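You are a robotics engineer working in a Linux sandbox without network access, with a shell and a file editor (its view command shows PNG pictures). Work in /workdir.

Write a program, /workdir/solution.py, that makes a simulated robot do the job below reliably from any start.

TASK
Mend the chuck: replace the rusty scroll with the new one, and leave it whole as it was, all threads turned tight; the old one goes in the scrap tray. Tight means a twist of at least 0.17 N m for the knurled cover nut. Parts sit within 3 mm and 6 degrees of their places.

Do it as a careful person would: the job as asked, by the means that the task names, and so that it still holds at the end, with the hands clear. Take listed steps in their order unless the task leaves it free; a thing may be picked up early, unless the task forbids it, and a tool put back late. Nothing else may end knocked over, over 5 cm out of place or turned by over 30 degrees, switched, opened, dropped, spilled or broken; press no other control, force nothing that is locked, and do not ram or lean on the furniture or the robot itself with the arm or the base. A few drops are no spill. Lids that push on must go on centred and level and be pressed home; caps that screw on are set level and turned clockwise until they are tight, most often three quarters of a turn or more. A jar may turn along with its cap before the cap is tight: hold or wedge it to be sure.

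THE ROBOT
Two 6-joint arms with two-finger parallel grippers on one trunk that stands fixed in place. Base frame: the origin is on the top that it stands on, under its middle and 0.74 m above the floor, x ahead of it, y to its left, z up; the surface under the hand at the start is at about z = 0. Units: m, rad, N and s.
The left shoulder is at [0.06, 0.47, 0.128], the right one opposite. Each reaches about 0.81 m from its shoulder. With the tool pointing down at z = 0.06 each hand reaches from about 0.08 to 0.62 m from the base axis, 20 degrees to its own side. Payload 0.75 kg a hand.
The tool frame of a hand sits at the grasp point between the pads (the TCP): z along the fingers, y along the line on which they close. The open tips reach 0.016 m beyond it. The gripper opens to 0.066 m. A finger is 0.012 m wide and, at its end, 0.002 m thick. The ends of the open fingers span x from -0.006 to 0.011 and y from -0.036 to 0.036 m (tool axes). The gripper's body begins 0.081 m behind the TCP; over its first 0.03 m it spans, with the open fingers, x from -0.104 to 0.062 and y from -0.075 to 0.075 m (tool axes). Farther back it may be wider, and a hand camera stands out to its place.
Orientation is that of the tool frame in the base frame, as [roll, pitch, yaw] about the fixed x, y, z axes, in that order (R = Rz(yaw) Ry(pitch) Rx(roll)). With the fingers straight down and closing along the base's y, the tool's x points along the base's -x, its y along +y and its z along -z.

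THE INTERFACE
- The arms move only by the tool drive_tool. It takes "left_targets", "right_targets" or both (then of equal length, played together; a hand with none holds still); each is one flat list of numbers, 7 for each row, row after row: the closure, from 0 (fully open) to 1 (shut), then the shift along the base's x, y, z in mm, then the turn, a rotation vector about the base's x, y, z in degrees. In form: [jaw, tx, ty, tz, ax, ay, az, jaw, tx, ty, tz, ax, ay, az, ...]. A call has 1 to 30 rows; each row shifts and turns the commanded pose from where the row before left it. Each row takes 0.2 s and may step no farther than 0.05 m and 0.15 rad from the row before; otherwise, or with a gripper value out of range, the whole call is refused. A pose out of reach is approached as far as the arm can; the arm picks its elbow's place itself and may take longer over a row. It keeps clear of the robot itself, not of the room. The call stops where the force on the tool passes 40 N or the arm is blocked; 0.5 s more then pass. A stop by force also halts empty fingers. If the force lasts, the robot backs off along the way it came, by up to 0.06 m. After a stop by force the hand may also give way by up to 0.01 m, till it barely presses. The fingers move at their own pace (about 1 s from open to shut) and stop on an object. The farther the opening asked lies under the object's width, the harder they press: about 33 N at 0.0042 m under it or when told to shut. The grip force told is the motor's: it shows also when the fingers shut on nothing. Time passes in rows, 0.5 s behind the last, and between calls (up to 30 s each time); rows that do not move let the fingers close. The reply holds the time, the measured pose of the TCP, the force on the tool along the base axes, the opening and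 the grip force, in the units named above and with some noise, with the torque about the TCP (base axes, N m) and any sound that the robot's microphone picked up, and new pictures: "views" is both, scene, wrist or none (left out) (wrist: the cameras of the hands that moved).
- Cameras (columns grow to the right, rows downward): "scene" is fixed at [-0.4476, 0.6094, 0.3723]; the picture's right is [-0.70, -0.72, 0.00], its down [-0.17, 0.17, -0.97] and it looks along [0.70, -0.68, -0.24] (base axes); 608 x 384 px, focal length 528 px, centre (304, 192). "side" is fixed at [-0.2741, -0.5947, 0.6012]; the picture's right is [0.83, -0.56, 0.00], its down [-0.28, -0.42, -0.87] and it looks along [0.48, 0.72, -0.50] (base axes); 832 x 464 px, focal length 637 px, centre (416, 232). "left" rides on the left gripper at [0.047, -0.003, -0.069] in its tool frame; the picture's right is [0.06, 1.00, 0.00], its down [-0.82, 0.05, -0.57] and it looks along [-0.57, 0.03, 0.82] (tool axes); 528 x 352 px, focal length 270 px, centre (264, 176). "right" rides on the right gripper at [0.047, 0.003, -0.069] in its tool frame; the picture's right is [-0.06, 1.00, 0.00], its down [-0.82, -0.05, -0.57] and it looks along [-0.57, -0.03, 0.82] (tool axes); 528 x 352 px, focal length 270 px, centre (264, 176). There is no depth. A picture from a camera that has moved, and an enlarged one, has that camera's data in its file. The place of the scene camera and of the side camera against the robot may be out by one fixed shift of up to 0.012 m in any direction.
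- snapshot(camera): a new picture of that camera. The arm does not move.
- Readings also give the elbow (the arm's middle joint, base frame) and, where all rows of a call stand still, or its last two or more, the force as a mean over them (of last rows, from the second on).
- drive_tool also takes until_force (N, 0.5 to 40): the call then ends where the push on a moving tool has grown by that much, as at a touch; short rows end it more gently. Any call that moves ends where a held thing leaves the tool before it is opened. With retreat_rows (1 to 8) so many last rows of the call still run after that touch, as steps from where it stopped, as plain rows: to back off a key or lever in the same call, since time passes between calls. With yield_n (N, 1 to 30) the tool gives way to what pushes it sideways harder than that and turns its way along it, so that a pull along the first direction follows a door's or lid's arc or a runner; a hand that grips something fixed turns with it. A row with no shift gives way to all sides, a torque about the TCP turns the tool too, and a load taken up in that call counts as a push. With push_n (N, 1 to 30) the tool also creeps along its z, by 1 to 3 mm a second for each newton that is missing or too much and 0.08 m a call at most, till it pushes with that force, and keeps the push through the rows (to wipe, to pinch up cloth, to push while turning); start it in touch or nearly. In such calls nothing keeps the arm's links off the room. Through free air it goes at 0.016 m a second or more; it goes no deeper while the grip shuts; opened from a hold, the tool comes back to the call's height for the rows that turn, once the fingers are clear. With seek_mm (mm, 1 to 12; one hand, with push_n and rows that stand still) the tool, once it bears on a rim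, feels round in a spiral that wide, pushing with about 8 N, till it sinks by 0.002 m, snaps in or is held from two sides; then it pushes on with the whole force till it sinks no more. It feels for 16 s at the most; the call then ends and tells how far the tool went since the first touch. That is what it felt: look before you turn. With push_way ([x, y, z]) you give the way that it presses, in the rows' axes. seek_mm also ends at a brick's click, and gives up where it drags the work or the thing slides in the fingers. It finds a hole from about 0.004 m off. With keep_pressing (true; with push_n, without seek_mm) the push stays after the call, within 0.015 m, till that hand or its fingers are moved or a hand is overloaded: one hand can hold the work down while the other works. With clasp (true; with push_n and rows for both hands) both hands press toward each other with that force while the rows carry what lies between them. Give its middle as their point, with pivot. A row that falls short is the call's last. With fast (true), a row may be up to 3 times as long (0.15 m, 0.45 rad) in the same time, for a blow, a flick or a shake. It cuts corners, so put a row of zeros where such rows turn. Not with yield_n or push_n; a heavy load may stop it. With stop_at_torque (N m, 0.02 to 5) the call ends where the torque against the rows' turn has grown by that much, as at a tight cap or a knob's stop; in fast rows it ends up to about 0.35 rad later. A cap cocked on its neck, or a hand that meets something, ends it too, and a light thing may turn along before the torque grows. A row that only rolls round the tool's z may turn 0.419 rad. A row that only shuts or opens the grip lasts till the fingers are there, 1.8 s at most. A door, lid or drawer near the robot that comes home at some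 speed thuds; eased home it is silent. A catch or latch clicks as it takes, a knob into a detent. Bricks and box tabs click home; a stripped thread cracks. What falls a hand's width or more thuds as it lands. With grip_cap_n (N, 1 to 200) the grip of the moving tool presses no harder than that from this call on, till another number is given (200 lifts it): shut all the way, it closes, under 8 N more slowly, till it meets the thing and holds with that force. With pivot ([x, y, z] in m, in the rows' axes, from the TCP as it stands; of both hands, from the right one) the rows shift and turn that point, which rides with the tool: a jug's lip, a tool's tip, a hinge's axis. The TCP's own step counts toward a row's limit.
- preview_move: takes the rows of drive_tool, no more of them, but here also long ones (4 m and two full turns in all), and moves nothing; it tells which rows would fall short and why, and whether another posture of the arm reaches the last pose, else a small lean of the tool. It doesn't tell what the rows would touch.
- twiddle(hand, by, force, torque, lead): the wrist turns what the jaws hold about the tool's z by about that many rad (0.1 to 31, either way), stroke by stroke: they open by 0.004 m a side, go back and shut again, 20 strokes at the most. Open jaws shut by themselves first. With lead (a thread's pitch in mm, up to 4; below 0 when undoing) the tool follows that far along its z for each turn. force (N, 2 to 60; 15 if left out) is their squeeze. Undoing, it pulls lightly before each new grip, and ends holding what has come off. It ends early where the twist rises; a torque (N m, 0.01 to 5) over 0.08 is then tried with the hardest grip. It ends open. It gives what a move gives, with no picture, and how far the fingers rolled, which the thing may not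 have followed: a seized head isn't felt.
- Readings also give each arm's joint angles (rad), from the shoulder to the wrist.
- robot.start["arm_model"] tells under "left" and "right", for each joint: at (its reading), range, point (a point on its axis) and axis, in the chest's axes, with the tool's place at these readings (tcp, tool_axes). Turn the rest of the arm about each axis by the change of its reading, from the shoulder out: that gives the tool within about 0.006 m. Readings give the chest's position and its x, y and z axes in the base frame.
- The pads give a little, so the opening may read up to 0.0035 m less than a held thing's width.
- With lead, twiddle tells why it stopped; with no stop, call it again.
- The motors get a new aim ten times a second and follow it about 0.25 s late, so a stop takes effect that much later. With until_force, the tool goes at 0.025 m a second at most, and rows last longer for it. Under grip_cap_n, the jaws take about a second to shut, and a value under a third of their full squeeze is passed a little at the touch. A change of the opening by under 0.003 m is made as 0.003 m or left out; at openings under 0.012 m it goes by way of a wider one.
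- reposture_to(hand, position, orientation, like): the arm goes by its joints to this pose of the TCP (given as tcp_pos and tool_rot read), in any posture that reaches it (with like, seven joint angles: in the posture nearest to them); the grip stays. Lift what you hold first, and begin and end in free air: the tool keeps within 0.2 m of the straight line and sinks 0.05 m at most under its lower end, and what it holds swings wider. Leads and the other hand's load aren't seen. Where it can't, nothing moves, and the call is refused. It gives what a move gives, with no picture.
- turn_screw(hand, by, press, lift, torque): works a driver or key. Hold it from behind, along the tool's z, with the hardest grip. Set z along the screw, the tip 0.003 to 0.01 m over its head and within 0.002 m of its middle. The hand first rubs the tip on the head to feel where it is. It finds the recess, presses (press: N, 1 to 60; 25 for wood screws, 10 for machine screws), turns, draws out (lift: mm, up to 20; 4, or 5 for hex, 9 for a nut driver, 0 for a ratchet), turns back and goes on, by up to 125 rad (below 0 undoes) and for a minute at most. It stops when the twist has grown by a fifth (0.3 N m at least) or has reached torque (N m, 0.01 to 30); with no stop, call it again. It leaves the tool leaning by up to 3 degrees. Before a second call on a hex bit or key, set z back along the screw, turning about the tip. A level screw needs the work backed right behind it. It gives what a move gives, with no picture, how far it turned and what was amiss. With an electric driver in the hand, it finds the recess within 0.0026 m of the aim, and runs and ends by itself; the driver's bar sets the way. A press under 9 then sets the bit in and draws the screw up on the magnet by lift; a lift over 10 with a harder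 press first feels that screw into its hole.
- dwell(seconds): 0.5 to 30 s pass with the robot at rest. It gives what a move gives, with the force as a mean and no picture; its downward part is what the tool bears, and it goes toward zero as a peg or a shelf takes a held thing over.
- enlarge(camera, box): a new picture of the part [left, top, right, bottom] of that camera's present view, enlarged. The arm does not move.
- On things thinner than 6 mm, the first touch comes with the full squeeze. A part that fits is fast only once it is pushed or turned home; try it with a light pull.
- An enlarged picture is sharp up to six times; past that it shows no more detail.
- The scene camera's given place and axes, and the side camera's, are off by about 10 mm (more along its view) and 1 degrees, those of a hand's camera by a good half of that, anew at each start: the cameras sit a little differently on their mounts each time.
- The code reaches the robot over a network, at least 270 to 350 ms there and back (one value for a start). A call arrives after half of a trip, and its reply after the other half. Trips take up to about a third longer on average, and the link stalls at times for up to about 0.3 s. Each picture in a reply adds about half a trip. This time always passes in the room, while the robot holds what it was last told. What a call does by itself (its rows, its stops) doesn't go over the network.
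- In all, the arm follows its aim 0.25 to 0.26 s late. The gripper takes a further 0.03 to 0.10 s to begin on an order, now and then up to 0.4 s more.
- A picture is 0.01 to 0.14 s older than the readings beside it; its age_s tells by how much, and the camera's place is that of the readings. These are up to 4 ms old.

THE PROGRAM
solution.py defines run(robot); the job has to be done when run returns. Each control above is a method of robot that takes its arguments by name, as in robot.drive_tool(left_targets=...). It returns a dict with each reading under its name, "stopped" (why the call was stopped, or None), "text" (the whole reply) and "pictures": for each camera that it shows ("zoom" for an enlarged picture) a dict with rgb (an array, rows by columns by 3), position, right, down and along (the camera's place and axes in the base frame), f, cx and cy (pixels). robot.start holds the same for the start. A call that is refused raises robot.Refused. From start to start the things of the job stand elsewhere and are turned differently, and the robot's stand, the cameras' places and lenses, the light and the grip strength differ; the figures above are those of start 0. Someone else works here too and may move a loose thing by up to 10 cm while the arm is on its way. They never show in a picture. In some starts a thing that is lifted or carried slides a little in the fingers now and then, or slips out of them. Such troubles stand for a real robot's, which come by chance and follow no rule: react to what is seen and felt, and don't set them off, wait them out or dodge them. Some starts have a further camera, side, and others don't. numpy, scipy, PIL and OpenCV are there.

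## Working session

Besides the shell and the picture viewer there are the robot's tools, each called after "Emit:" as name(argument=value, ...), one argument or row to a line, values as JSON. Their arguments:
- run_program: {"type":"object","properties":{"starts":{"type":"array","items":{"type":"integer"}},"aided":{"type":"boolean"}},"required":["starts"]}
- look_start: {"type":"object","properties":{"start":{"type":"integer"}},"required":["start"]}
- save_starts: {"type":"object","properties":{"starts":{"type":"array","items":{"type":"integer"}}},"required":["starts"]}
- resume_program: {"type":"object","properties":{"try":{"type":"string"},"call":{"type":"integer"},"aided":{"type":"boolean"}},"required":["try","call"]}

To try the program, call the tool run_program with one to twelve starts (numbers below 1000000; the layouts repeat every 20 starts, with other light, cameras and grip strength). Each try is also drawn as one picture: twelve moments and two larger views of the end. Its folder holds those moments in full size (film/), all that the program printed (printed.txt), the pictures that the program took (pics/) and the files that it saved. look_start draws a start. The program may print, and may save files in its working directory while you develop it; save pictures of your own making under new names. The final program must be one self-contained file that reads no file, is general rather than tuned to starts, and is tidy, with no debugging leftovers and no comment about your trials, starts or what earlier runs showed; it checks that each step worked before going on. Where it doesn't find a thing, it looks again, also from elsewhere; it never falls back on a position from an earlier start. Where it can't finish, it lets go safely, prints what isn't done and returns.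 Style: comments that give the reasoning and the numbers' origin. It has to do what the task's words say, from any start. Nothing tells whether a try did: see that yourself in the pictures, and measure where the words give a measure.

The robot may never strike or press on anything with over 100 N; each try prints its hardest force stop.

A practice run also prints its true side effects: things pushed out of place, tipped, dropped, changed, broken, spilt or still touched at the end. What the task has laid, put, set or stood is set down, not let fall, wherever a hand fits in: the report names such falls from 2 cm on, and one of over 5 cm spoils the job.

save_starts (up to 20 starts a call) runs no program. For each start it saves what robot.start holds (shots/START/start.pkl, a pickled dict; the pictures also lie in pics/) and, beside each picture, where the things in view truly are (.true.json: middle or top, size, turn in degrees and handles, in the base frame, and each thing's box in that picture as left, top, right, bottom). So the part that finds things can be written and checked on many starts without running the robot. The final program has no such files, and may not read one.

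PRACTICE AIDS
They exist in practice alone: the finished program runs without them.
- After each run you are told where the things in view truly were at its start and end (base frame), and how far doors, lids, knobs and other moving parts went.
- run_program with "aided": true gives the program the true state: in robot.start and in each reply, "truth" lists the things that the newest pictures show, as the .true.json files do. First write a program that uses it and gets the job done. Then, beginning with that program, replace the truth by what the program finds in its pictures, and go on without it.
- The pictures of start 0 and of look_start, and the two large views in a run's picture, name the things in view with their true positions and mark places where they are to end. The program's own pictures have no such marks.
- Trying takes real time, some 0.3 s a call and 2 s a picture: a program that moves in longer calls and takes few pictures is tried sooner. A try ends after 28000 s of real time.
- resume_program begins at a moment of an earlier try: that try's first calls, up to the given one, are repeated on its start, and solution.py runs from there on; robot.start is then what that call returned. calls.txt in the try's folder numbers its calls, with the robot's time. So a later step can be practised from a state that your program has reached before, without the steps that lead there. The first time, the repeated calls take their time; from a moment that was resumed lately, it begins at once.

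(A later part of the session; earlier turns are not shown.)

```bash
cd /workdir; cat > /tmp/a.py <<'E'
import json,pickle,glob
for s in range(20):
    st=pickle.load(open(f'shots/{s}/start.pkl','rb'))
    if s==0:
        for k,v in st.items():
            if k!='pictures': print(k,':',v)
    print('---',s, st['left_tcp_pos'],st['right_tcp_pos'],st['left_tool_rot'],st['right_tool_rot'],st['chest position'])
    print({k:(v['position'],v['f'],v['rgb'].shape) for k,v in st['pictures'].items()})
    seen={}
    for f in glob.glob(f'shots/{s}/pics/*.true.json'):
        for t in json.load(open(f))['things']:
            seen[(t['name'],tuple(t.get('centre',t.get('top'))))]=t
    for k in sorted(seen): print('   ',k,seen[k]['size'],seen[k]['yaw'],seen[k].get('tilt'))
E
python3 /tmp/a.py
```

```text
stopped : None
text : t: 0.0
left_tcp_pos: [0.3324, 0.1201, 0.2598]
left_tool_rot: [3.124, -0.012, 3.138]
left_ft_force: [-0.1, -0.3, 0.1]
left_torque: [0.0, 0.0, -0.02]
left_gripper_width: 0.0659
left_gripper_force: 0.1
left_joint angles: [0.909, 0.339, 0.0, 1.004, 0.0, 1.822, 0.904]
left_elbow: [0.1551, 0.347, 0.391]
right_tcp_pos: [0.2726, -0.0913, 0.2818]
right_tool_rot: [-3.126, -0.01, -3.133]
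right_ft_force: [0.4, -0.2, 0.1]
right_torque: [0.0, -0.02, -0.03]
right_gripper_width: 0.0659
right_gripper_force: 0.2
right_joint angles: [1.058, 0.321, 0.0, 0.953, 0.002, 1.887, 1.049]
right_elbow: [0.1342, -0.338, 0.394]
chest position: [0.0001, 0.0002, 0.1281]
chest axes: [[1.0, 0.0004, 0.0], [-0.0004, 1.0, 0.0], [0.0, 0.0, 1.0]]
t : 0.0
left_tcp_pos : [0.3324, 0.1201, 0.2598]
left_tool_rot : [3.124, -0.012, 3.138]
left_ft_force : [-0.1, -0.3, 0.1]
left_torque : [0.0, 0.0, -0.02]
left_gripper_width : 0.0659
left_gripper_force : 0.1
left_joint angles : [0.909, 0.339, 0.0, 1.004, 0.0, 1.822, 0.904]
left_elbow : [0.1551, 0.347, 0.391]
right_tcp_pos : [0.2726, -0.0913, 0.2818]
right_tool_rot : [-3.126, -0.01, -3.133]
right_ft_force : [0.4, -0.2, 0.1]
right_torque : [0.0, -0.02, -0.03]
right_gripper_width : 0.0659
right_gripper_force : 0.2
right_joint angles : [1.058, 0.321, 0.0, 0.953, 0.002, 1.887, 1.049]
right_elbow : [0.1342, -0.338, 0.394]
chest position : [0.0001, 0.0002, 0.1281]
chest axes : [[1.0, 0.0004, 0.0], [-0.0004, 1.0, 0.0], [0.0, 0.0, 1.0]]
arm_model : {'left': {'at': [0.90949, 0.33824, 0.0, 1.00304, 0.00035, 1.82177, 0.90426], 'range': [[-3.05433, 3.05433], [-1.81514, 1.22173], [0.0, 0.0], [0.03491, 3.10669], [-3.05433, 3.05433], [-1.8326, 2.19911], [-3.05433, 3.05433]], 'point': [[0.06, 0.47, -0.048], [0.06, 0.47, 0.0], [0.06, 0.47, 0.0], [0.1556, 0.3471, 0.2633], [0.2752, 0.1934, 0.3088], [0.335, 0.1166, 0.3315], [0.3336, 0.1183, 0.2268]], 'axis': [[0.0, 0.0, -1.0], [0.7892, 0.6141, 0.0], [0.0, 0.0, 0.0], [0.7892, 0.6141, 0.0], [-0.598, 0.7685, -0.2275], [0.7892, 0.6141, -0.0003], [0.0134, -0.0168, 0.9998]], 'slides': [False, False, False, False, False, False, False], 'tcp': [0.3324, 0.1199, 0.1318], 'tool_axes': [[-0.9999, 0.0044, 0.0127], [0.0046, 0.9999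, 0.0167], [-0.0126, 0.0168, -0.9998]]}, 'right': {'at': [1.05819, 0.32149, 0.0, 0.9526, 0.00244, 1.88757, 1.04947], 'range': [[-3.05433, 3.05433], [-1.81514, 1.22173], [0.0, 0.0], [0.03491, 3.10669], [-3.05433, 3.05433], [-1.8326, 2.19911], [-3.05433, 3.05433]], 'point': [[0.06, -0.47, -0.048], [0.06, -0.47, 0.0], [0.06, -0.47, 0.0], [0.1342, -0.3381, 0.2658], [0.228, -0.1715, 0.3243], [0.2749, -0.0881, 0.3535], [0.2737, -0.0898, 0.2488]], 'axis': [[0.0, 0.0, 1.0], [-0.8715, 0.4904, 0.0], [0.0, 0.0, 0.0], [-0.8715, 0.4904, 0.0], [0.469, 0.8334, 0.2923], [-0.8718, 0.4898, 0.0024], [-0.012, -0.0164, -0.9998]], 'slides': [False, False, False, False, False, False, False], 'tcp': [0.2726, -0.0914, 0.1538], 'tool_axes': [[-0.9999, -0.0086, 0.0113], [-0.0088, 0.9998, -0.0163], [-0.0112, -0.0164, -0.9998]]}}
--- 0 [0.3324, 0.1201, 0.2598] [0.2726, -0.0913, 0.2818] [3.124, -0.012, 3.138] [-3.126, -0.01, -3.133] [0.0001, 0.0002, 0.1281]
{'scene': (array([-0.4476,  0.6094,  0.3723]), 527.5, (384, 608, 3)), 'right': (array([ 0.2273, -0.0879,  0.3511]), 269.9, (352, 528, 3)), 'left': (array([0.2872, 0.1167, 0.3283]), 269.9, (352, 528, 3)), 'side': (array([-0.2741, -0.5947,  0.6012]), 637.4, (464, 832, 3))}
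    ('bevel pinion', (0.142, -0.049, 0.077)) [0.02, 0.02, 0.052] 151.0 90
    ('bevel pinion', (0.142, 0.049, 0.077)) [0.02, 0.02, 0.052] -150.0 90
    ('bevel pinion', (0.226, 0.0, 0.077)) [0.02, 0.02, 0.052] 89.0 90
    ('green back cover', (0.17, 0.0, 0.1)) [0.125, 0.125, 0.024] -90.0 0
    ('knurled cover nut', (0.114, 0.0, 0.1)) [0.024, 0.024, 0.016] -90.0 0
    ('knurled cover nut', (0.198, -0.048, 0.1)) [0.024, 0.024, 0.016] -90.0 0
    ('knurled cover nut', (0.198, 0.048, 0.1)) [0.024, 0.024, 0.016] -90.0 0
    ('leaflet', (0.44, -0.061, 0.133)) [0.42, 0.193, 0.265] -91.0 0
    ('new scroll', (0.262, -0.243, 0.016)) [0.095, 0.095, 0.031] 164.0 0
    ('scrap', (0.2, 0.28, 0.004)) [0.144, 0.144] -90.0 None
    ('scrap tray', (0.2, 0.28, 0.016)) [0.15, 0.15, 0.032] -90.0 0
--- 1 [0.3091, 0.1733, 0.2849] [0.324, -0.1381, 0.26] [3.126, -0.014, 3.138] [-3.126, -0.014, -3.137] [-0.0, 0.0001, 0.128]
{'scene': (array([-0.359 ,  0.5896,  0.4465]), 492.3, (384, 608, 3)), 'right': (array([ 0.2777, -0.1332,  0.3294]), 269.9, (352, 528, 3)), 'left': (array([0.2621, 0.1704, 0.3533]), 269.9, (352, 528, 3)), 'side': (array([0.3285, 0.6547, 0.6897]), 508.4, (464, 832, 3))}
    ('bevel pinion', (0.142, -0.049, 0.077)) [0.02, 0.02, 0.052] 151.0 90
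    ('bevel pinion', (0.142, 0.049, 0.077)) [0.02, 0.02, 0.052] -150.0 90
    ('bevel pinion', (0.226, 0.0, 0.077)) [0.02, 0.02, 0.052] 89.0 90
    ('green back cover', (0.17, 0.0, 0.1)) [0.125, 0.125, 0.024] -90.0 0
    ('knurled cover nut', (0.114, 0.0, 0.1)) [0.024, 0.024, 0.016] -90.0 0
    ('knurled cover nut', (0.198, -0.048, 0.1)) [0.024, 0.024, 0.016] -90.0 0
    ('knurled cover nut', (0.198, 0.048, 0.1)) [0.024, 0.024, 0.016] -90.0 0
    ('leaflet', (0.476, 0.022, 0.133)) [0.42, 0.193, 0.265] -77.0 0
    ('new scroll', (0.202, -0.231, 0.016)) [0.095, 0.095, 0.031] -36.0 0
    ('scrap', (0.2, 0.28, 0.004)) [0.144, 0.144] -90.0 None
    ('scrap tray', (0.2, 0.28, 0.016)) [0.15, 0.15, 0.032] -90.0 0
--- 2 [0.3108, 0.1698, 0.2935] [0.3316, -0.1184, 0.2594] [3.131, -0.012, 3.138] [-3.126, -0.014, -3.133] [-0.0001, 0.0001, 0.128]
{'scene': (array([-0.5154, -0.4407,  0.3325]), 527.5, (384, 608, 3)), 'right': (array([ 0.286 , -0.1155,  0.3288]), 269.9, (352, 528, 3)), 'left': (array([0.265 , 0.1658, 0.3621]), 269.9, (352, 528, 3)), 'side': (array([-0.1685,  0.4119,  0.8526]), 536.9, (464, 832, 3))}
    ('bevel pinion', (0.142, -0.049, 0.077)) [0.02, 0.02, 0.052] 151.0 90
    ('bevel pinion', (0.142, 0.049, 0.077)) [0.02, 0.02, 0.052] -150.0 90
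    ('bevel pinion', (0.226, 0.0, 0.077)) [0.02, 0.02, 0.052] 89.0 90
    ('green back cover', (0.17, 0.0, 0.1)) [0.125, 0.125, 0.024] -90.0 0
    ('knurled cover nut', (0.114, 0.0, 0.1)) [0.024, 0.024, 0.016] -90.0 0
    ('knurled cover nut', (0.198, -0.048, 0.1)) [0.024, 0.024, 0.016] -90.0 0
    ('knurled cover nut', (0.198, 0.048, 0.1)) [0.024, 0.024, 0.016] -90.0 0
    ('leaflet', (0.413, -0.043, 0.133)) [0.42, 0.193, 0.265] -98.0 0
    ('new scroll', (0.183, -0.228, 0.016)) [0.095, 0.095, 0.031] 120.0 0
    ('scrap', (0.2, 0.28, 0.004)) [0.144, 0.144] -90.0 None
    ('scrap tray', (0.2, 0.28, 0.016)) [0.15, 0.15, 0.032] -90.0 0
--- 3 [0.2978, 0.1917, 0.3107] [0.3255, -0.1346, 0.2601] [3.126, -0.014, 3.14] [-3.124, -0.014, -3.135] [-0.0001, -0.0001, 0.1279]
{'scene': (array([-0.5965, -0.7129,  0.641 ]), 527.5, (384, 608, 3)), 'right': (array([ 0.2808, -0.1308,  0.3296]), 269.9, (352, 528, 3)), 'left': (array([0.2532, 0.1882, 0.3792]), 269.9, (352, 528, 3)), 'side': (array([-0.371 , -0.3954,  1.1303]), 637.4, (464, 832, 3))}
    ('bevel pinion', (0.142, -0.049, 0.077)) [0.02, 0.02, 0.052] 151.0 90
    ('bevel pinion', (0.142, 0.049, 0.077)) [0.02, 0.02, 0.052] -150.0 90
    ('bevel pinion', (0.226, 0.0, 0.077)) [0.02, 0.02, 0.052] 89.0 90
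    ('green back cover', (0.17, 0.0, 0.1)) [0.125, 0.125, 0.024] -90.0 0
    ('knurled cover nut', (0.114, 0.0, 0.1)) [0.024, 0.024, 0.016] -90.0 0
    ('knurled cover nut', (0.198, -0.048, 0.1)) [0.024, 0.024, 0.016] -90.0 0
    ('knurled cover nut', (0.198, 0.048, 0.1)) [0.024, 0.024, 0.016] -90.0 0
    ('leaflet', (0.428, 0.113, 0.133)) [0.42, 0.193, 0.265] -96.0 0
    ('new scroll', (0.22, -0.183, 0.016)) [0.095, 0.095, 0.031] -11.0 0
    ('scrap', (0.2, 0.28, 0.004)) [0.144, 0.144] -90.0 None
    ('scrap tray', (0.2, 0.28, 0.016)) [0.15, 0.15, 0.032] -90.0 0
--- 4 [0.3345, 0.1152, 0.2598] [0.3347, -0.2503, 0.2614] [3.124, -0.012, 3.138] [-3.129, -0.015, -3.138] [-0.0001, -0.0001, 0.1281]
{'scene': (array([-0.4292,  0.5196,  0.4489]), 491.1, (384, 608, 3)), 'right': (array([ 0.2882, -0.2459,  0.331 ]), 269.9, (352, 528, 3)), 'left': (array([0.2877, 0.1119, 0.3285]), 269.9, (352, 528, 3)), 'side': (array([ 0.003 , -0.5484,  0.7496]), 637.4, (464, 832, 3))}
    ('bevel pinion', (0.142, -0.099, 0.077)) [0.02, 0.02, 0.052] 151.0 90
    ('bevel pinion', (0.142, -0.001, 0.077)) [0.02, 0.02, 0.052] -150.0 90
    ('bevel pinion', (0.226, -0.05, 0.077)) [0.02, 0.02, 0.052] 89.0 90
    ('box of nitrile gloves', (0.53, 0.43, 0.033)) [0.215, 0.122, 0.066] -85.0 0
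    ('green back cover', (0.17, -0.05, 0.1)) [0.125, 0.125, 0.024] -90.0 0
    ('knurled cover nut', (0.114, -0.05, 0.1)) [0.024, 0.024, 0.016] -90.0 0
    ('knurled cover nut', (0.198, -0.098, 0.1)) [0.024, 0.024, 0.016] -90.0 0
    ('knurled cover nut', (0.198, -0.002, 0.1)) [0.024, 0.024, 0.016] -90.0 0
    ('leaflet', (0.459, -0.068, 0.133)) [0.42, 0.193, 0.265] -80.0 0
    ('lid', (0.55, -0.61, 0.153)) [0.066, 0.066, 0.046] -90.0 0
    ('new scroll', (0.233, -0.188, 0.016)) [0.095, 0.095, 0.031] 141.0 0
    ('scrap', (0.2, 0.23, 0.004)) [0.144, 0.144] -90.0 None
    ('scrap tray', (0.2, 0.23, 0.016)) [0.15, 0.15, 0.032] -90.0 0
--- 5 [0.3001, 0.4694, 0.3243] [0.2605, -0.4007, 0.3534] [3.14, -0.016, -3.141] [-3.136, -0.014, 3.142] [-0.0001, -0.0001, 0.128]
{'scene': (array([ 0.458 , -0.8223,  0.5787]), 401.2, (384, 608, 3)), 'right': (array([ 0.2136, -0.3977,  0.4231]), 269.9, (352, 528, 3)), 'left': (array([0.2535, 0.4658, 0.3929]), 269.9, (352, 528, 3)), 'side': (array([-0.3632, -0.8807,  1.0312]), 637.4, (464, 832, 3))}
    ('bevel pinion', (0.142, -0.149, 0.077)) [0.02, 0.02, 0.052] 151.0 90
    ('bevel pinion', (0.142, -0.051, 0.077)) [0.02, 0.02, 0.052] -150.0 90
    ('bevel pinion', (0.226, -0.1, 0.077)) [0.02, 0.02, 0.052] 89.0 90
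    ('box of nitrile gloves', (0.53, 0.38, 0.033)) [0.215, 0.122, 0.066] -85.0 0
    ('green back cover', (0.17, -0.1, 0.1)) [0.125, 0.125, 0.024] -90.0 0
    ('knurled cover nut', (0.115, -0.1, 0.1)) [0.024, 0.024, 0.016] -90.0 0
    ('knurled cover nut', (0.198, -0.148, 0.1)) [0.024, 0.024, 0.016] -90.0 0
    ('knurled cover nut', (0.198, -0.052, 0.1)) [0.024, 0.024, 0.016] -90.0 0
    ('leaflet', (0.449, -0.125, 0.133)) [0.42, 0.193, 0.265] -87.0 0
    ('lid', (0.55, -0.66, 0.153)) [0.066, 0.066, 0.046] -90.0 0
    ('new scroll', (0.256, -0.43, 0.016)) [0.095, 0.095, 0.031] -180.0 0
    ('scrap', (0.2, 0.18, 0.004)) [0.144, 0.144] -90.0 None
    ('scrap tray', (0.2, 0.18, 0.016)) [0.15, 0.15, 0.032] -90.0 0
--- 6 [0.3422, 0.0863, 0.259] [0.3311, -0.2551, 0.2615] [3.124, -0.014, 3.136] [-3.129, -0.014, -3.134] [-0.0, 0.0, 0.1282]
{'scene': (array([-0.8336, -0.4957,  0.4901]), 527.5, (384, 608, 3)), 'right': (array([ 0.2859, -0.2512,  0.3312]), 269.9, (352, 528, 3)), 'left': (array([0.2966, 0.0833, 0.3274]), 269.9, (352, 528, 3)), 'side': (array([-0.4518, -0.4642,  1.0617]), 637.4, (464, 832, 3))}
    ('bevel pinion', (0.142, -0.099, 0.077)) [0.02, 0.02, 0.052] 151.0 90
    ('bevel pinion', (0.142, -0.001, 0.077)) [0.02, 0.02, 0.052] -150.0 90
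    ('bevel pinion', (0.226, -0.05, 0.077)) [0.02, 0.02, 0.052] 89.0 90
    ('green back cover', (0.17, -0.05, 0.1)) [0.125, 0.125, 0.024] -90.0 0
    ('knurled cover nut', (0.114, -0.05, 0.1)) [0.024, 0.024, 0.016] -90.0 0
    ('knurled cover nut', (0.198, -0.098, 0.1)) [0.024, 0.024, 0.016] -90.0 0
    ('knurled cover nut', (0.198, -0.002, 0.1)) [0.024, 0.024, 0.016] -90.0 0
    ('leaflet', (0.457, -0.157, 0.133)) [0.42, 0.193, 0.265] -109.0 0
    ('lid', (0.55, -0.61, 0.153)) [0.066, 0.066, 0.046] -90.0 0
    ('new scroll', (0.197, -0.258, 0.016)) [0.095, 0.095, 0.031] -77.0 0
    ('scrap', (0.2, 0.23, 0.004)) [0.144, 0.144] -90.0 None
    ('scrap tray', (0.2, 0.23, 0.016)) [0.15, 0.15, 0.032] -90.0 0
--- 7 [0.3259, 0.1376, 0.26] [0.3218, -0.1449, 0.2603] [3.124, -0.014, 3.138] [-3.126, -0.014, -3.134] [-0.0001, -0.0, 0.128]
{'scene': (array([-0.2752, -0.586 ,  0.4804]), 482.2, (384, 608, 3)), 'right': (array([ 0.277 , -0.1416,  0.3298]), 269.9, (352, 528, 3)), 'left': (array([0.2812, 0.1341, 0.3284]), 269.9, (352, 528, 3)), 'side': (array([-0.2821, -0.5166,  1.1159]), 637.4, (464, 832, 3))}
    ('bevel pinion', (0.142, -0.049, 0.077)) [0.02, 0.02, 0.052] 151.0 90
    ('bevel pinion', (0.142, 0.049, 0.077)) [0.02, 0.02, 0.052] -150.0 90
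    ('bevel pinion', (0.226, 0.0, 0.077)) [0.02, 0.02, 0.052] 89.0 90
    ('green back cover', (0.17, 0.0, 0.1)) [0.125, 0.125, 0.024] -90.0 0
    ('knurled cover nut', (0.114, 0.0, 0.1)) [0.024, 0.024, 0.016] -90.0 0
    ('knurled cover nut', (0.198, -0.048, 0.1)) [0.024, 0.024, 0.016] -90.0 0
    ('knurled cover nut', (0.198, 0.048, 0.1)) [0.024, 0.024, 0.016] -90.0 0
    ('leaflet', (0.42, -0.051, 0.133)) [0.42, 0.193, 0.265] -93.0 0
    ('new scroll', (0.143, -0.202, 0.016)) [0.095, 0.095, 0.031] 15.0 0
    ('scrap', (0.2, 0.28, 0.004)) [0.144, 0.144] -90.0 None
    ('scrap tray', (0.2, 0.28, 0.016)) [0.15, 0.15, 0.032] -90.0 0
--- 8 [0.2869, 0.0271, 0.2588] [0.3148, -0.2753, 0.2884] [3.122, -0.012, 3.135] [-3.131, -0.012, -3.14] [-0.0001, -0.0001, 0.128]
{'scene': (array([ 0.0622, -0.8639,  0.3618]), 492.2, (384, 608, 3)), 'right': (array([ 0.2697, -0.2725,  0.3578]), 269.9, (352, 528, 3)), 'left': (array([0.2418, 0.0231, 0.3272]), 269.9, (352, 528, 3)), 'side': (array([-0.2742,  0.5628,  0.6155]), 542.5, (464, 832, 3))}
    ('bevel pinion', (0.142, -0.099, 0.077)) [0.02, 0.02, 0.052] 151.0 90
    ('bevel pinion', (0.142, -0.001, 0.077)) [0.02, 0.02, 0.052] -150.0 90
    ('bevel pinion', (0.226, -0.05, 0.077)) [0.02, 0.02, 0.052] 89.0 90
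    ('green back cover', (0.17, -0.05, 0.1)) [0.125, 0.125, 0.024] -90.0 0
    ('knurled cover nut', (0.115, -0.05, 0.1)) [0.024, 0.024, 0.016] -90.0 0
    ('knurled cover nut', (0.198, -0.098, 0.1)) [0.024, 0.024, 0.016] -90.0 0
    ('knurled cover nut', (0.198, -0.002, 0.1)) [0.024, 0.024, 0.016] -90.0 0
    ('leaflet', (0.46, 0.001, 0.133)) [0.42, 0.193, 0.265] -82.0 0
    ('lid', (0.55, -0.61, 0.153)) [0.066, 0.066, 0.046] -90.0 0
    ('new scroll', (0.258, -0.315, 0.016)) [0.095, 0.095, 0.031] -37.0 0
    ('scrap', (0.2, 0.23, 0.004)) [0.144, 0.144] -90.0 None
    ('scrap tray', (0.2, 0.23, 0.016)) [0.15, 0.15, 0.032] -90.0 0
--- 9 [0.3044, 0.1799, 0.2606] [0.3206, -0.1465, 0.2603] [3.126, -0.014, 3.138] [-3.126, -0.014, -3.135] [-0.0001, 0.0001, 0.1279]
{'scene': (array([-0.3939,  0.617 ,  0.3168]), 521.7, (384, 608, 3)), 'right': (array([ 0.2742, -0.1436,  0.3298]), 269.9, (352, 528, 3)), 'left': (array([0.2583, 0.1753, 0.3292]), 269.9, (352, 528, 3)), 'side': (array([-0.1636, -0.4094,  0.7918]), 528.2, (464, 832, 3))}
    ('bevel pinion', (0.142, -0.049, 0.077)) [0.02, 0.02, 0.052] 151.0 90
    ('bevel pinion', (0.142, 0.049, 0.077)) [0.02, 0.02, 0.052] -150.0 90
    ('bevel pinion', (0.226, 0.0, 0.077)) [0.02, 0.02, 0.052] 89.0 90
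    ('box of nitrile gloves', (0.53, 0.48, 0.033)) [0.215, 0.122, 0.066] -85.0 0
    ('green back cover', (0.17, 0.0, 0.1)) [0.125, 0.125, 0.024] -90.0 0
    ('knurled cover nut', (0.114, 0.0, 0.1)) [0.024, 0.024, 0.016] -90.0 0
    ('knurled cover nut', (0.198, -0.048, 0.1)) [0.024, 0.024, 0.016] -90.0 0
    ('knurled cover nut', (0.198, 0.048, 0.1)) [0.024, 0.024, 0.016] -90.0 0
    ('leaflet', (0.447, 0.054, 0.133)) [0.42, 0.193, 0.265] -79.0 0
    ('new scroll', (0.18, -0.218, 0.016)) [0.095, 0.095, 0.031] -102.0 0
    ('scrap', (0.2, 0.28, 0.004)) [0.144, 0.144] -90.0 None
    ('scrap tray', (0.2, 0.28, 0.016)) [0.15, 0.15, 0.032] -90.0 0
--- 10 [0.3104, 0.1685, 0.2857] [0.3405, -0.0904, 0.2595] [3.126, -0.012, 3.138] [-3.126, -0.014, -3.133] [-0.0001, -0.0, 0.1279]
{'scene': (array([-0.225 , -0.5644,  0.5129]), 499.0, (384, 608, 3)), 'right': (array([ 0.2956, -0.0872,  0.3292]), 269.9, (352, 528, 3)), 'left': (array([0.2656, 0.1651, 0.354 ]), 269.9, (352, 528, 3)), 'side': (array([-0.0235,  0.601 ,  0.7387]), 537.7, (464, 832, 3))}
    ('bevel pinion', (0.142, -0.049, 0.077)) [0.02, 0.02, 0.052] 151.0 90
    ('bevel pinion', (0.142, 0.049, 0.077)) [0.02, 0.02, 0.052] -150.0 90
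    ('bevel pinion', (0.226, 0.0, 0.077)) [0.02, 0.02, 0.052] 89.0 90
    ('green back cover', (0.17, 0.0, 0.1)) [0.125, 0.125, 0.024] -90.0 0
    ('knurled cover nut', (0.114, 0.0, 0.1)) [0.024, 0.024, 0.016] -90.0 0
    ('knurled cover nut', (0.198, -0.048, 0.1)) [0.024, 0.024, 0.016] -90.0 0
    ('knurled cover nut', (0.198, 0.048, 0.1)) [0.024, 0.024, 0.016] -90.0 0
    ('leaflet', (0.472, 0.085, 0.133)) [0.42, 0.193, 0.265] -102.0 0
    ('new scroll', (0.214, -0.189, 0.016)) [0.095, 0.095, 0.031] 118.0 0
    ('scrap', (0.2, 0.28, 0.004)) [0.144, 0.144] -90.0 None
    ('scrap tray', (0.2, 0.28, 0.016)) [0.15, 0.15, 0.032] -90.0 0
--- 11 [0.2653, 0.1159, 0.3008] [0.3226, -0.1433, 0.2602] [3.124, -0.011, 3.136] [-3.126, -0.013, -3.135] [0.0001, -0.0, 0.128]
{'scene': (array([-0.6158,  0.4267,  0.3478]), 527.5, (384, 608, 3)), 'right': (array([ 0.2769, -0.1406,  0.3298]), 269.9, (352, 528, 3)), 'left': (array([0.22  , 0.1116, 0.3692]), 269.9, (352, 528, 3)), 'side': (array([-0.0544, -0.4533,  0.8948]), 447.3, (464, 832, 3))}
    ('bevel pinion', (0.142, -0.049, 0.077)) [0.02, 0.02, 0.052] 151.0 90
    ('bevel pinion', (0.142, 0.049, 0.077)) [0.02, 0.02, 0.052] -150.0 90
    ('bevel pinion', (0.226, 0.0, 0.077)) [0.02, 0.02, 0.052] 89.0 90
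    ('green back cover', (0.17, 0.0, 0.1)) [0.125, 0.125, 0.024] -90.0 0
    ('knurled cover nut', (0.114, 0.0, 0.1)) [0.024, 0.024, 0.016] -90.0 0
    ('knurled cover nut', (0.198, -0.048, 0.1)) [0.024, 0.024, 0.016] -90.0 0
    ('knurled cover nut', (0.198, 0.048, 0.1)) [0.024, 0.024, 0.016] -90.0 0
    ('leaflet', (0.431, -0.059, 0.133)) [0.42, 0.193, 0.265] -73.0 0
    ('new scroll', (0.098, -0.245, 0.016)) [0.095, 0.095, 0.031] -179.0 0
    ('scrap', (0.2, 0.28, 0.004)) [0.144, 0.144] -90.0 None
    ('scrap tray', (0.2, 0.28, 0.016)) [0.15, 0.15, 0.032] -90.0 0
--- 12 [0.2997, 0.4704, 0.3186] [0.3602, -0.4262, 0.3244] [3.14, -0.017, 3.14] [-3.138, -0.017, 3.14] [-0.0001, 0.0001, 0.1279]
{'scene': (array([-0.5533, -0.5665,  0.5308]), 527.5, (384, 608, 3)), 'right': (array([ 0.3152, -0.4238,  0.3942]), 269.9, (352, 528, 3)), 'left': (array([0.2551, 0.4675, 0.3876]), 269.9, (352, 528, 3)), 'side': (array([-0.1841,  0.5701,  0.9183]), 555.3, (464, 832, 3))}
    ('bevel pinion', (0.092, -0.149, 0.077)) [0.02, 0.02, 0.052] 151.0 90
    ('bevel pinion', (0.092, -0.051, 0.077)) [0.02, 0.02, 0.052] -150.0 90
    ('bevel pinion', (0.176, -0.1, 0.077)) [0.02, 0.02, 0.052] 89.0 90
    ('box of nitrile gloves', (0.48, 0.38, 0.033)) [0.215, 0.122, 0.066] -85.0 0
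    ('green back cover', (0.12, -0.1, 0.1)) [0.125, 0.125, 0.024] -90.0 0
    ('knurled cover nut', (0.064, -0.1, 0.1)) [0.024, 0.024, 0.016] -90.0 0
    ('knurled cover nut', (0.148, -0.148, 0.1)) [0.024, 0.024, 0.016] -90.0 0
    ('knurled cover nut', (0.148, -0.052, 0.1)) [0.024, 0.024, 0.016] -90.0 0
    ('leaflet', (0.351, -0.187, 0.133)) [0.42, 0.193, 0.265] -96.0 0
    ('lid', (0.5, -0.66, 0.153)) [0.066, 0.066, 0.046] -90.0 0
    ('new scroll', (0.16, -0.34, 0.016)) [0.095, 0.095, 0.031] 170.0 0
    ('penetrating oil can', (0.5, -0.66, 0.081)) [0.066, 0.066, 0.162] -90.0 0
    ('scrap', (0.15, 0.18, 0.004)) [0.144, 0.144] -90.0 None
--- 13 [0.321, 0.1494, 0.2602] [0.3338, -0.1127, 0.2597] [3.126, -0.012, 3.138] [-3.126, -0.014, -3.133] [-0.0, 0.0, 0.1281]
{'scene': (array([-0.4819, -0.5605,  0.3265]), 520.2, (384, 608, 3)), 'right': (array([ 0.2884, -0.1094,  0.3293]), 269.9, (352, 528, 3)), 'left': (array([0.2759, 0.1459, 0.3287]), 269.9, (352, 528, 3)), 'side': (array([-0.5372, -0.6617,  0.9325]), 637.4, (464, 832, 3))}
    ('bevel pinion', (0.142, -0.049, 0.077)) [0.02, 0.02, 0.052] 151.0 90
    ('bevel pinion', (0.142, 0.049, 0.077)) [0.02, 0.02, 0.052] -150.0 90
    ('bevel pinion', (0.226, 0.0, 0.077)) [0.02, 0.02, 0.052] 89.0 90
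    ('green back cover', (0.17, 0.0, 0.1)) [0.125, 0.125, 0.024] -90.0 0
    ('knurled cover nut', (0.114, 0.0, 0.1)) [0.024, 0.024, 0.016] -90.0 0
    ('knurled cover nut', (0.198, -0.048, 0.1)) [0.024, 0.024, 0.016] -90.0 0
    ('knurled cover nut', (0.198, 0.048, 0.1)) [0.024, 0.024, 0.016] -90.0 0
    ('leaflet', (0.473, -0.019, 0.133)) [0.42, 0.193, 0.265] -98.0 0
    ('new scroll', (0.116, -0.3, 0.016)) [0.095, 0.095, 0.031] 123.0 0
    ('scrap', (0.2, 0.28, 0.004)) [0.144, 0.144] -90.0 None
    ('scrap tray', (0.2, 0.28, 0.016)) [0.15, 0.15, 0.032] -90.0 0
--- 14 [0.3253, 0.1365, 0.2592] [0.3227, -0.1434, 0.26] [3.124, -0.014, 3.136] [-3.124, -0.014, -3.136] [0.0001, 0.0, 0.1282]
{'scene': (array([-0.4409,  0.5579,  0.5192]), 521.2, (384, 608, 3)), 'right': (array([ 0.2761, -0.1405,  0.3292]), 269.9, (352, 528, 3)), 'left': (array([0.2794, 0.132 , 0.3279]), 269.9, (352, 528, 3)), 'side': (array([-0.1464, -0.5516,  0.7796]), 502.4, (464, 832, 3))}
    ('bevel pinion', (0.142, -0.049, 0.077)) [0.02, 0.02, 0.052] 151.0 90
    ('bevel pinion', (0.142, 0.049, 0.077)) [0.02, 0.02, 0.052] -150.0 90
    ('bevel pinion', (0.226, 0.0, 0.077)) [0.02, 0.02, 0.052] 89.0 90
    ('green back cover', (0.17, 0.0, 0.1)) [0.125, 0.125, 0.024] -90.0 0
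    ('knurled cover nut', (0.114, 0.0, 0.1)) [0.024, 0.024, 0.016] -90.0 0
    ('knurled cover nut', (0.198, -0.048, 0.1)) [0.024, 0.024, 0.016] -90.0 0
    ('knurled cover nut', (0.198, 0.048, 0.1)) [0.024, 0.024, 0.016] -90.0 0
    ('leaflet', (0.418, -0.1, 0.133)) [0.42, 0.193, 0.265] -82.0 0
    ('new scroll', (0.091, -0.283, 0.016)) [0.095, 0.095, 0.031] -45.0 0
    ('scrap', (0.2, 0.28, 0.004)) [0.144, 0.144] -90.0 None
    ('scrap tray', (0.2, 0.28, 0.016)) [0.15, 0.15, 0.032] -90.0 0
--- 15 [0.396, 0.4688, 0.2541] [0.4212, -0.4209, 0.261] [3.14, -0.019, -3.14] [-3.138, -0.019, -3.14] [-0.0, 0.0, 0.1281]
{'scene': (array([-0.4645, -0.6201,  0.4507]), 527.5, (384, 608, 3)), 'right': (array([ 0.3747, -0.419 ,  0.3309]), 269.9, (352, 528, 3)), 'left': (array([0.3498, 0.4647, 0.3229]), 269.9, (352, 528, 3)), 'side': (array([-0.4756, -0.5956,  1.1304]), 637.4, (464, 832, 3))}
    ('bevel pinion', (0.142, -0.149, 0.077)) [0.02, 0.02, 0.052] 151.0 90
    ('bevel pinion', (0.142, -0.051, 0.077)) [0.02, 0.02, 0.052] -150.0 90
    ('bevel pinion', (0.226, -0.1, 0.077)) [0.02, 0.02, 0.052] 89.0 90
    ('box of nitrile gloves', (0.53, 0.38, 0.033)) [0.215, 0.122, 0.066] -85.0 0
    ('green back cover', (0.17, -0.1, 0.1)) [0.125, 0.125, 0.024] -90.0 0
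    ('knurled cover nut', (0.114, -0.1, 0.1)) [0.024, 0.024, 0.016] -90.0 0
    ('knurled cover nut', (0.198, -0.148, 0.1)) [0.024, 0.024, 0.016] -90.0 0
    ('knurled cover nut', (0.198, -0.052, 0.1)) [0.024, 0.024, 0.016] -90.0 0
    ('leaflet', (0.434, -0.15, 0.133)) [0.42, 0.193, 0.265] -89.0 0
    ('lid', (0.55, -0.66, 0.153)) [0.066, 0.066, 0.046] -90.0 0
    ('new scroll', (0.244, -0.27, 0.016)) [0.095, 0.095, 0.031] 144.0 0
    ('penetrating oil can', (0.55, -0.66, 0.081)) [0.066, 0.066, 0.162] -90.0 0
    ('scrap', (0.2, 0.18, 0.004)) [0.144, 0.144] -90.0 None
    ('scrap tray', (0.2, 0.18, 0.016)) [0.15, 0.15, 0.032] -90.0 0
--- 16 [0.2872, 0.0267, 0.2586] [0.3212, -0.2681, 0.2818] [3.121, -0.011, 3.134] [-3.13, -0.014, -3.138] [-0.0, -0.0, 0.128]
{'scene': (array([-0.522 , -0.4108,  0.3479]), 527.5, (384, 608, 3)), 'right': (array([ 0.274 , -0.264 ,  0.3511]), 269.9, (352, 528, 3)), 'left': (array([0.2397, 0.023 , 0.3271]), 269.9, (352, 528, 3)), 'side': (array([-0.1126,  0.5944,  0.6622]), 506.1, (464, 832, 3))}
    ('bevel pinion', (0.142, -0.099, 0.077)) [0.02, 0.02, 0.052] 151.0 90
    ('bevel pinion', (0.142, -0.001, 0.077)) [0.02, 0.02, 0.052] -150.0 90
    ('bevel pinion', (0.226, -0.05, 0.077)) [0.02, 0.02, 0.052] 89.0 90
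    ('green back cover', (0.17, -0.05, 0.1)) [0.125, 0.125, 0.024] -90.0 0
    ('knurled cover nut', (0.115, -0.05, 0.1)) [0.024, 0.024, 0.016] -90.0 0
    ('knurled cover nut', (0.198, -0.098, 0.1)) [0.024, 0.024, 0.016] -90.0 0
    ('knurled cover nut', (0.198, -0.002, 0.1)) [0.024, 0.024, 0.016] -90.0 0
    ('leaflet', (0.439, -0.027, 0.133)) [0.42, 0.193, 0.265] -102.0 0
    ('lid', (0.55, -0.61, 0.153)) [0.066, 0.066, 0.046] -90.0 0
    ('new scroll', (0.223, -0.261, 0.016)) [0.095, 0.095, 0.031] -87.0 0
    ('scrap', (0.2, 0.23, 0.004)) [0.144, 0.144] -90.0 None
    ('scrap tray', (0.2, 0.23, 0.016)) [0.15, 0.15, 0.032] -90.0 0
--- 17 [0.3002, 0.4691, 0.3241] [0.2699, -0.3207, 0.3558] [3.14, -0.017, 3.141] [-3.131, -0.014, 3.142] [-0.0, 0.0, 0.1281]
{'scene': (array([-0.3481, -0.6338,  0.4754]), 492.8, (384, 608, 3)), 'right': (array([ 0.2248, -0.3179,  0.4251]), 269.9, (352, 528, 3)), 'left': (array([0.2552, 0.4659, 0.3931]), 269.9, (352, 528, 3)), 'side': (array([-0.2758,  0.4926,  0.8864]), 582.2, (464, 832, 3))}
    ('bevel pinion', (0.142, -0.149, 0.077)) [0.02, 0.02, 0.052] 151.0 90
    ('bevel pinion', (0.142, -0.051, 0.077)) [0.02, 0.02, 0.052] -150.0 90
    ('bevel pinion', (0.226, -0.1, 0.077)) [0.02, 0.02, 0.052] 89.0 90
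    ('box of nitrile gloves', (0.53, 0.38, 0.033)) [0.215, 0.122, 0.066] -85.0 0
    ('green back cover', (0.17, -0.1, 0.1)) [0.125, 0.125, 0.024] -90.0 0
    ('knurled cover nut', (0.114, -0.1, 0.1)) [0.024, 0.024, 0.016] -90.0 0
    ('knurled cover nut', (0.198, -0.148, 0.1)) [0.024, 0.024, 0.016] -90.0 0
    ('knurled cover nut', (0.198, -0.052, 0.1)) [0.024, 0.024, 0.016] -90.0 0
    ('leaflet', (0.447, -0.114, 0.133)) [0.42, 0.193, 0.265] -93.0 0
    ('new scroll', (0.094, -0.259, 0.016)) [0.095, 0.095, 0.031] 82.0 0
    ('scrap', (0.2, 0.18, 0.004)) [0.144, 0.144] -90.0 None
    ('scrap tray', (0.2, 0.18, 0.016)) [0.15, 0.15, 0.032] -90.0 0
--- 18 [0.3148, 0.1622, 0.2604] [0.3352, -0.1072, 0.2592] [3.126, -0.012, 3.14] [-3.124, -0.016, -3.135] [0.0001, -0.0, 0.1281]
{'scene': (array([-0.2928, -0.5913,  0.4519]), 490.1, (384, 608, 3)), 'right': (array([ 0.2903, -0.1029,  0.3289]), 269.9, (352, 528, 3)), 'left': (array([0.2692, 0.1595, 0.3287]), 269.9, (352, 528, 3)), 'side': (array([-0.1777,  0.6108,  0.6689]), 576.4, (464, 832, 3))}
    ('bevel pinion', (0.142, -0.049, 0.077)) [0.02, 0.02, 0.052] 151.0 90
    ('bevel pinion', (0.142, 0.049, 0.077)) [0.02, 0.02, 0.052] -150.0 90
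    ('bevel pinion', (0.226, 0.0, 0.077)) [0.02, 0.02, 0.052] 89.0 90
    ('box of nitrile gloves', (0.53, 0.48, 0.033)) [0.215, 0.122, 0.066] -85.0 0
    ('green back cover', (0.17, 0.0, 0.1)) [0.125, 0.125, 0.024] -90.0 0
    ('knurled cover nut', (0.114, 0.0, 0.1)) [0.024, 0.024, 0.016] -90.0 0
    ('knurled cover nut', (0.198, -0.048, 0.1)) [0.024, 0.024, 0.016] -90.0 0
    ('knurled cover nut', (0.198, 0.048, 0.1)) [0.024, 0.024, 0.016] -90.0 0
    ('leaflet', (0.421, 0.057, 0.133)) [0.42, 0.193, 0.265] -85.0 0
    ('new scroll', (0.181, -0.22, 0.016)) [0.095, 0.095, 0.031] -99.0 0
    ('scrap', (0.2, 0.28, 0.004)) [0.144, 0.144] -90.0 None
    ('scrap tray', (0.2, 0.28, 0.016)) [0.15, 0.15, 0.032] -90.0 0
--- 19 [0.3236, 0.1428, 0.2603] [0.326, -0.134, 0.2599] [3.126, -0.014, 3.138] [-3.124, -0.014, -3.134] [0.0, -0.0001, 0.128]
{'scene': (array([-0.4906,  0.4634,  0.4656]), 523.3, (384, 608, 3)), 'right': (array([ 0.2799, -0.129 ,  0.3295]), 269.9, (352, 528, 3)), 'left': (array([0.2769, 0.1405, 0.329 ]), 269.9, (352, 528, 3)), 'side': (array([-0.0769, -0.6217,  0.7114]), 526.4, (464, 832, 3))}
    ('bevel pinion', (0.142, -0.049, 0.077)) [0.02, 0.02, 0.052] 151.0 90
    ('bevel pinion', (0.142, 0.049, 0.077)) [0.02, 0.02, 0.052] -150.0 90
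    ('bevel pinion', (0.226, 0.0, 0.077)) [0.02, 0.02, 0.052] 89.0 90
    ('green back cover', (0.17, 0.0, 0.1)) [0.125, 0.125, 0.024] -90.0 0
    ('knurled cover nut', (0.114, 0.0, 0.1)) [0.024, 0.024, 0.016] -90.0 0
    ('knurled cover nut', (0.198, -0.048, 0.1)) [0.024, 0.024, 0.016] -90.0 0
    ('knurled cover nut', (0.198, 0.048, 0.1)) [0.024, 0.024, 0.016] -90.0 0
    ('leaflet', (0.468, 0.065, 0.133)) [0.42, 0.193, 0.265] -76.0 0
    ('new scroll', (0.175, -0.273, 0.016)) [0.095, 0.095, 0.031] -128.0 0
    ('scrap', (0.2, 0.28, 0.004)) [0.144, 0.144] -90.0 None
    ('scrap tray', (0.2, 0.28, 0.016)) [0.15, 0.15, 0.032] -90.0 0
```

```bash
cd /workdir; mkdir -p w; cat > /tmp/a.py <<'E'
import cv2,numpy as np
for cam,nc,nr in (('scene',3,4),):
    ims=[cv2.imread(f'shots/{s}/pics/000_{cam}.png') for s in range(20)]
    for k in range(2):
        sub=ims[k*12:(k+1)*12]
        while len(sub)<12: sub.append(np.zeros_like(ims[0]))
        cv2.imwrite(f'w/m_{cam}{k}.png',np.vstack([np.hstack(sub[r*3:r*3+3]) for r in range(4)]))
E
python3 /tmp/a.py
```

```text
(no output)
```

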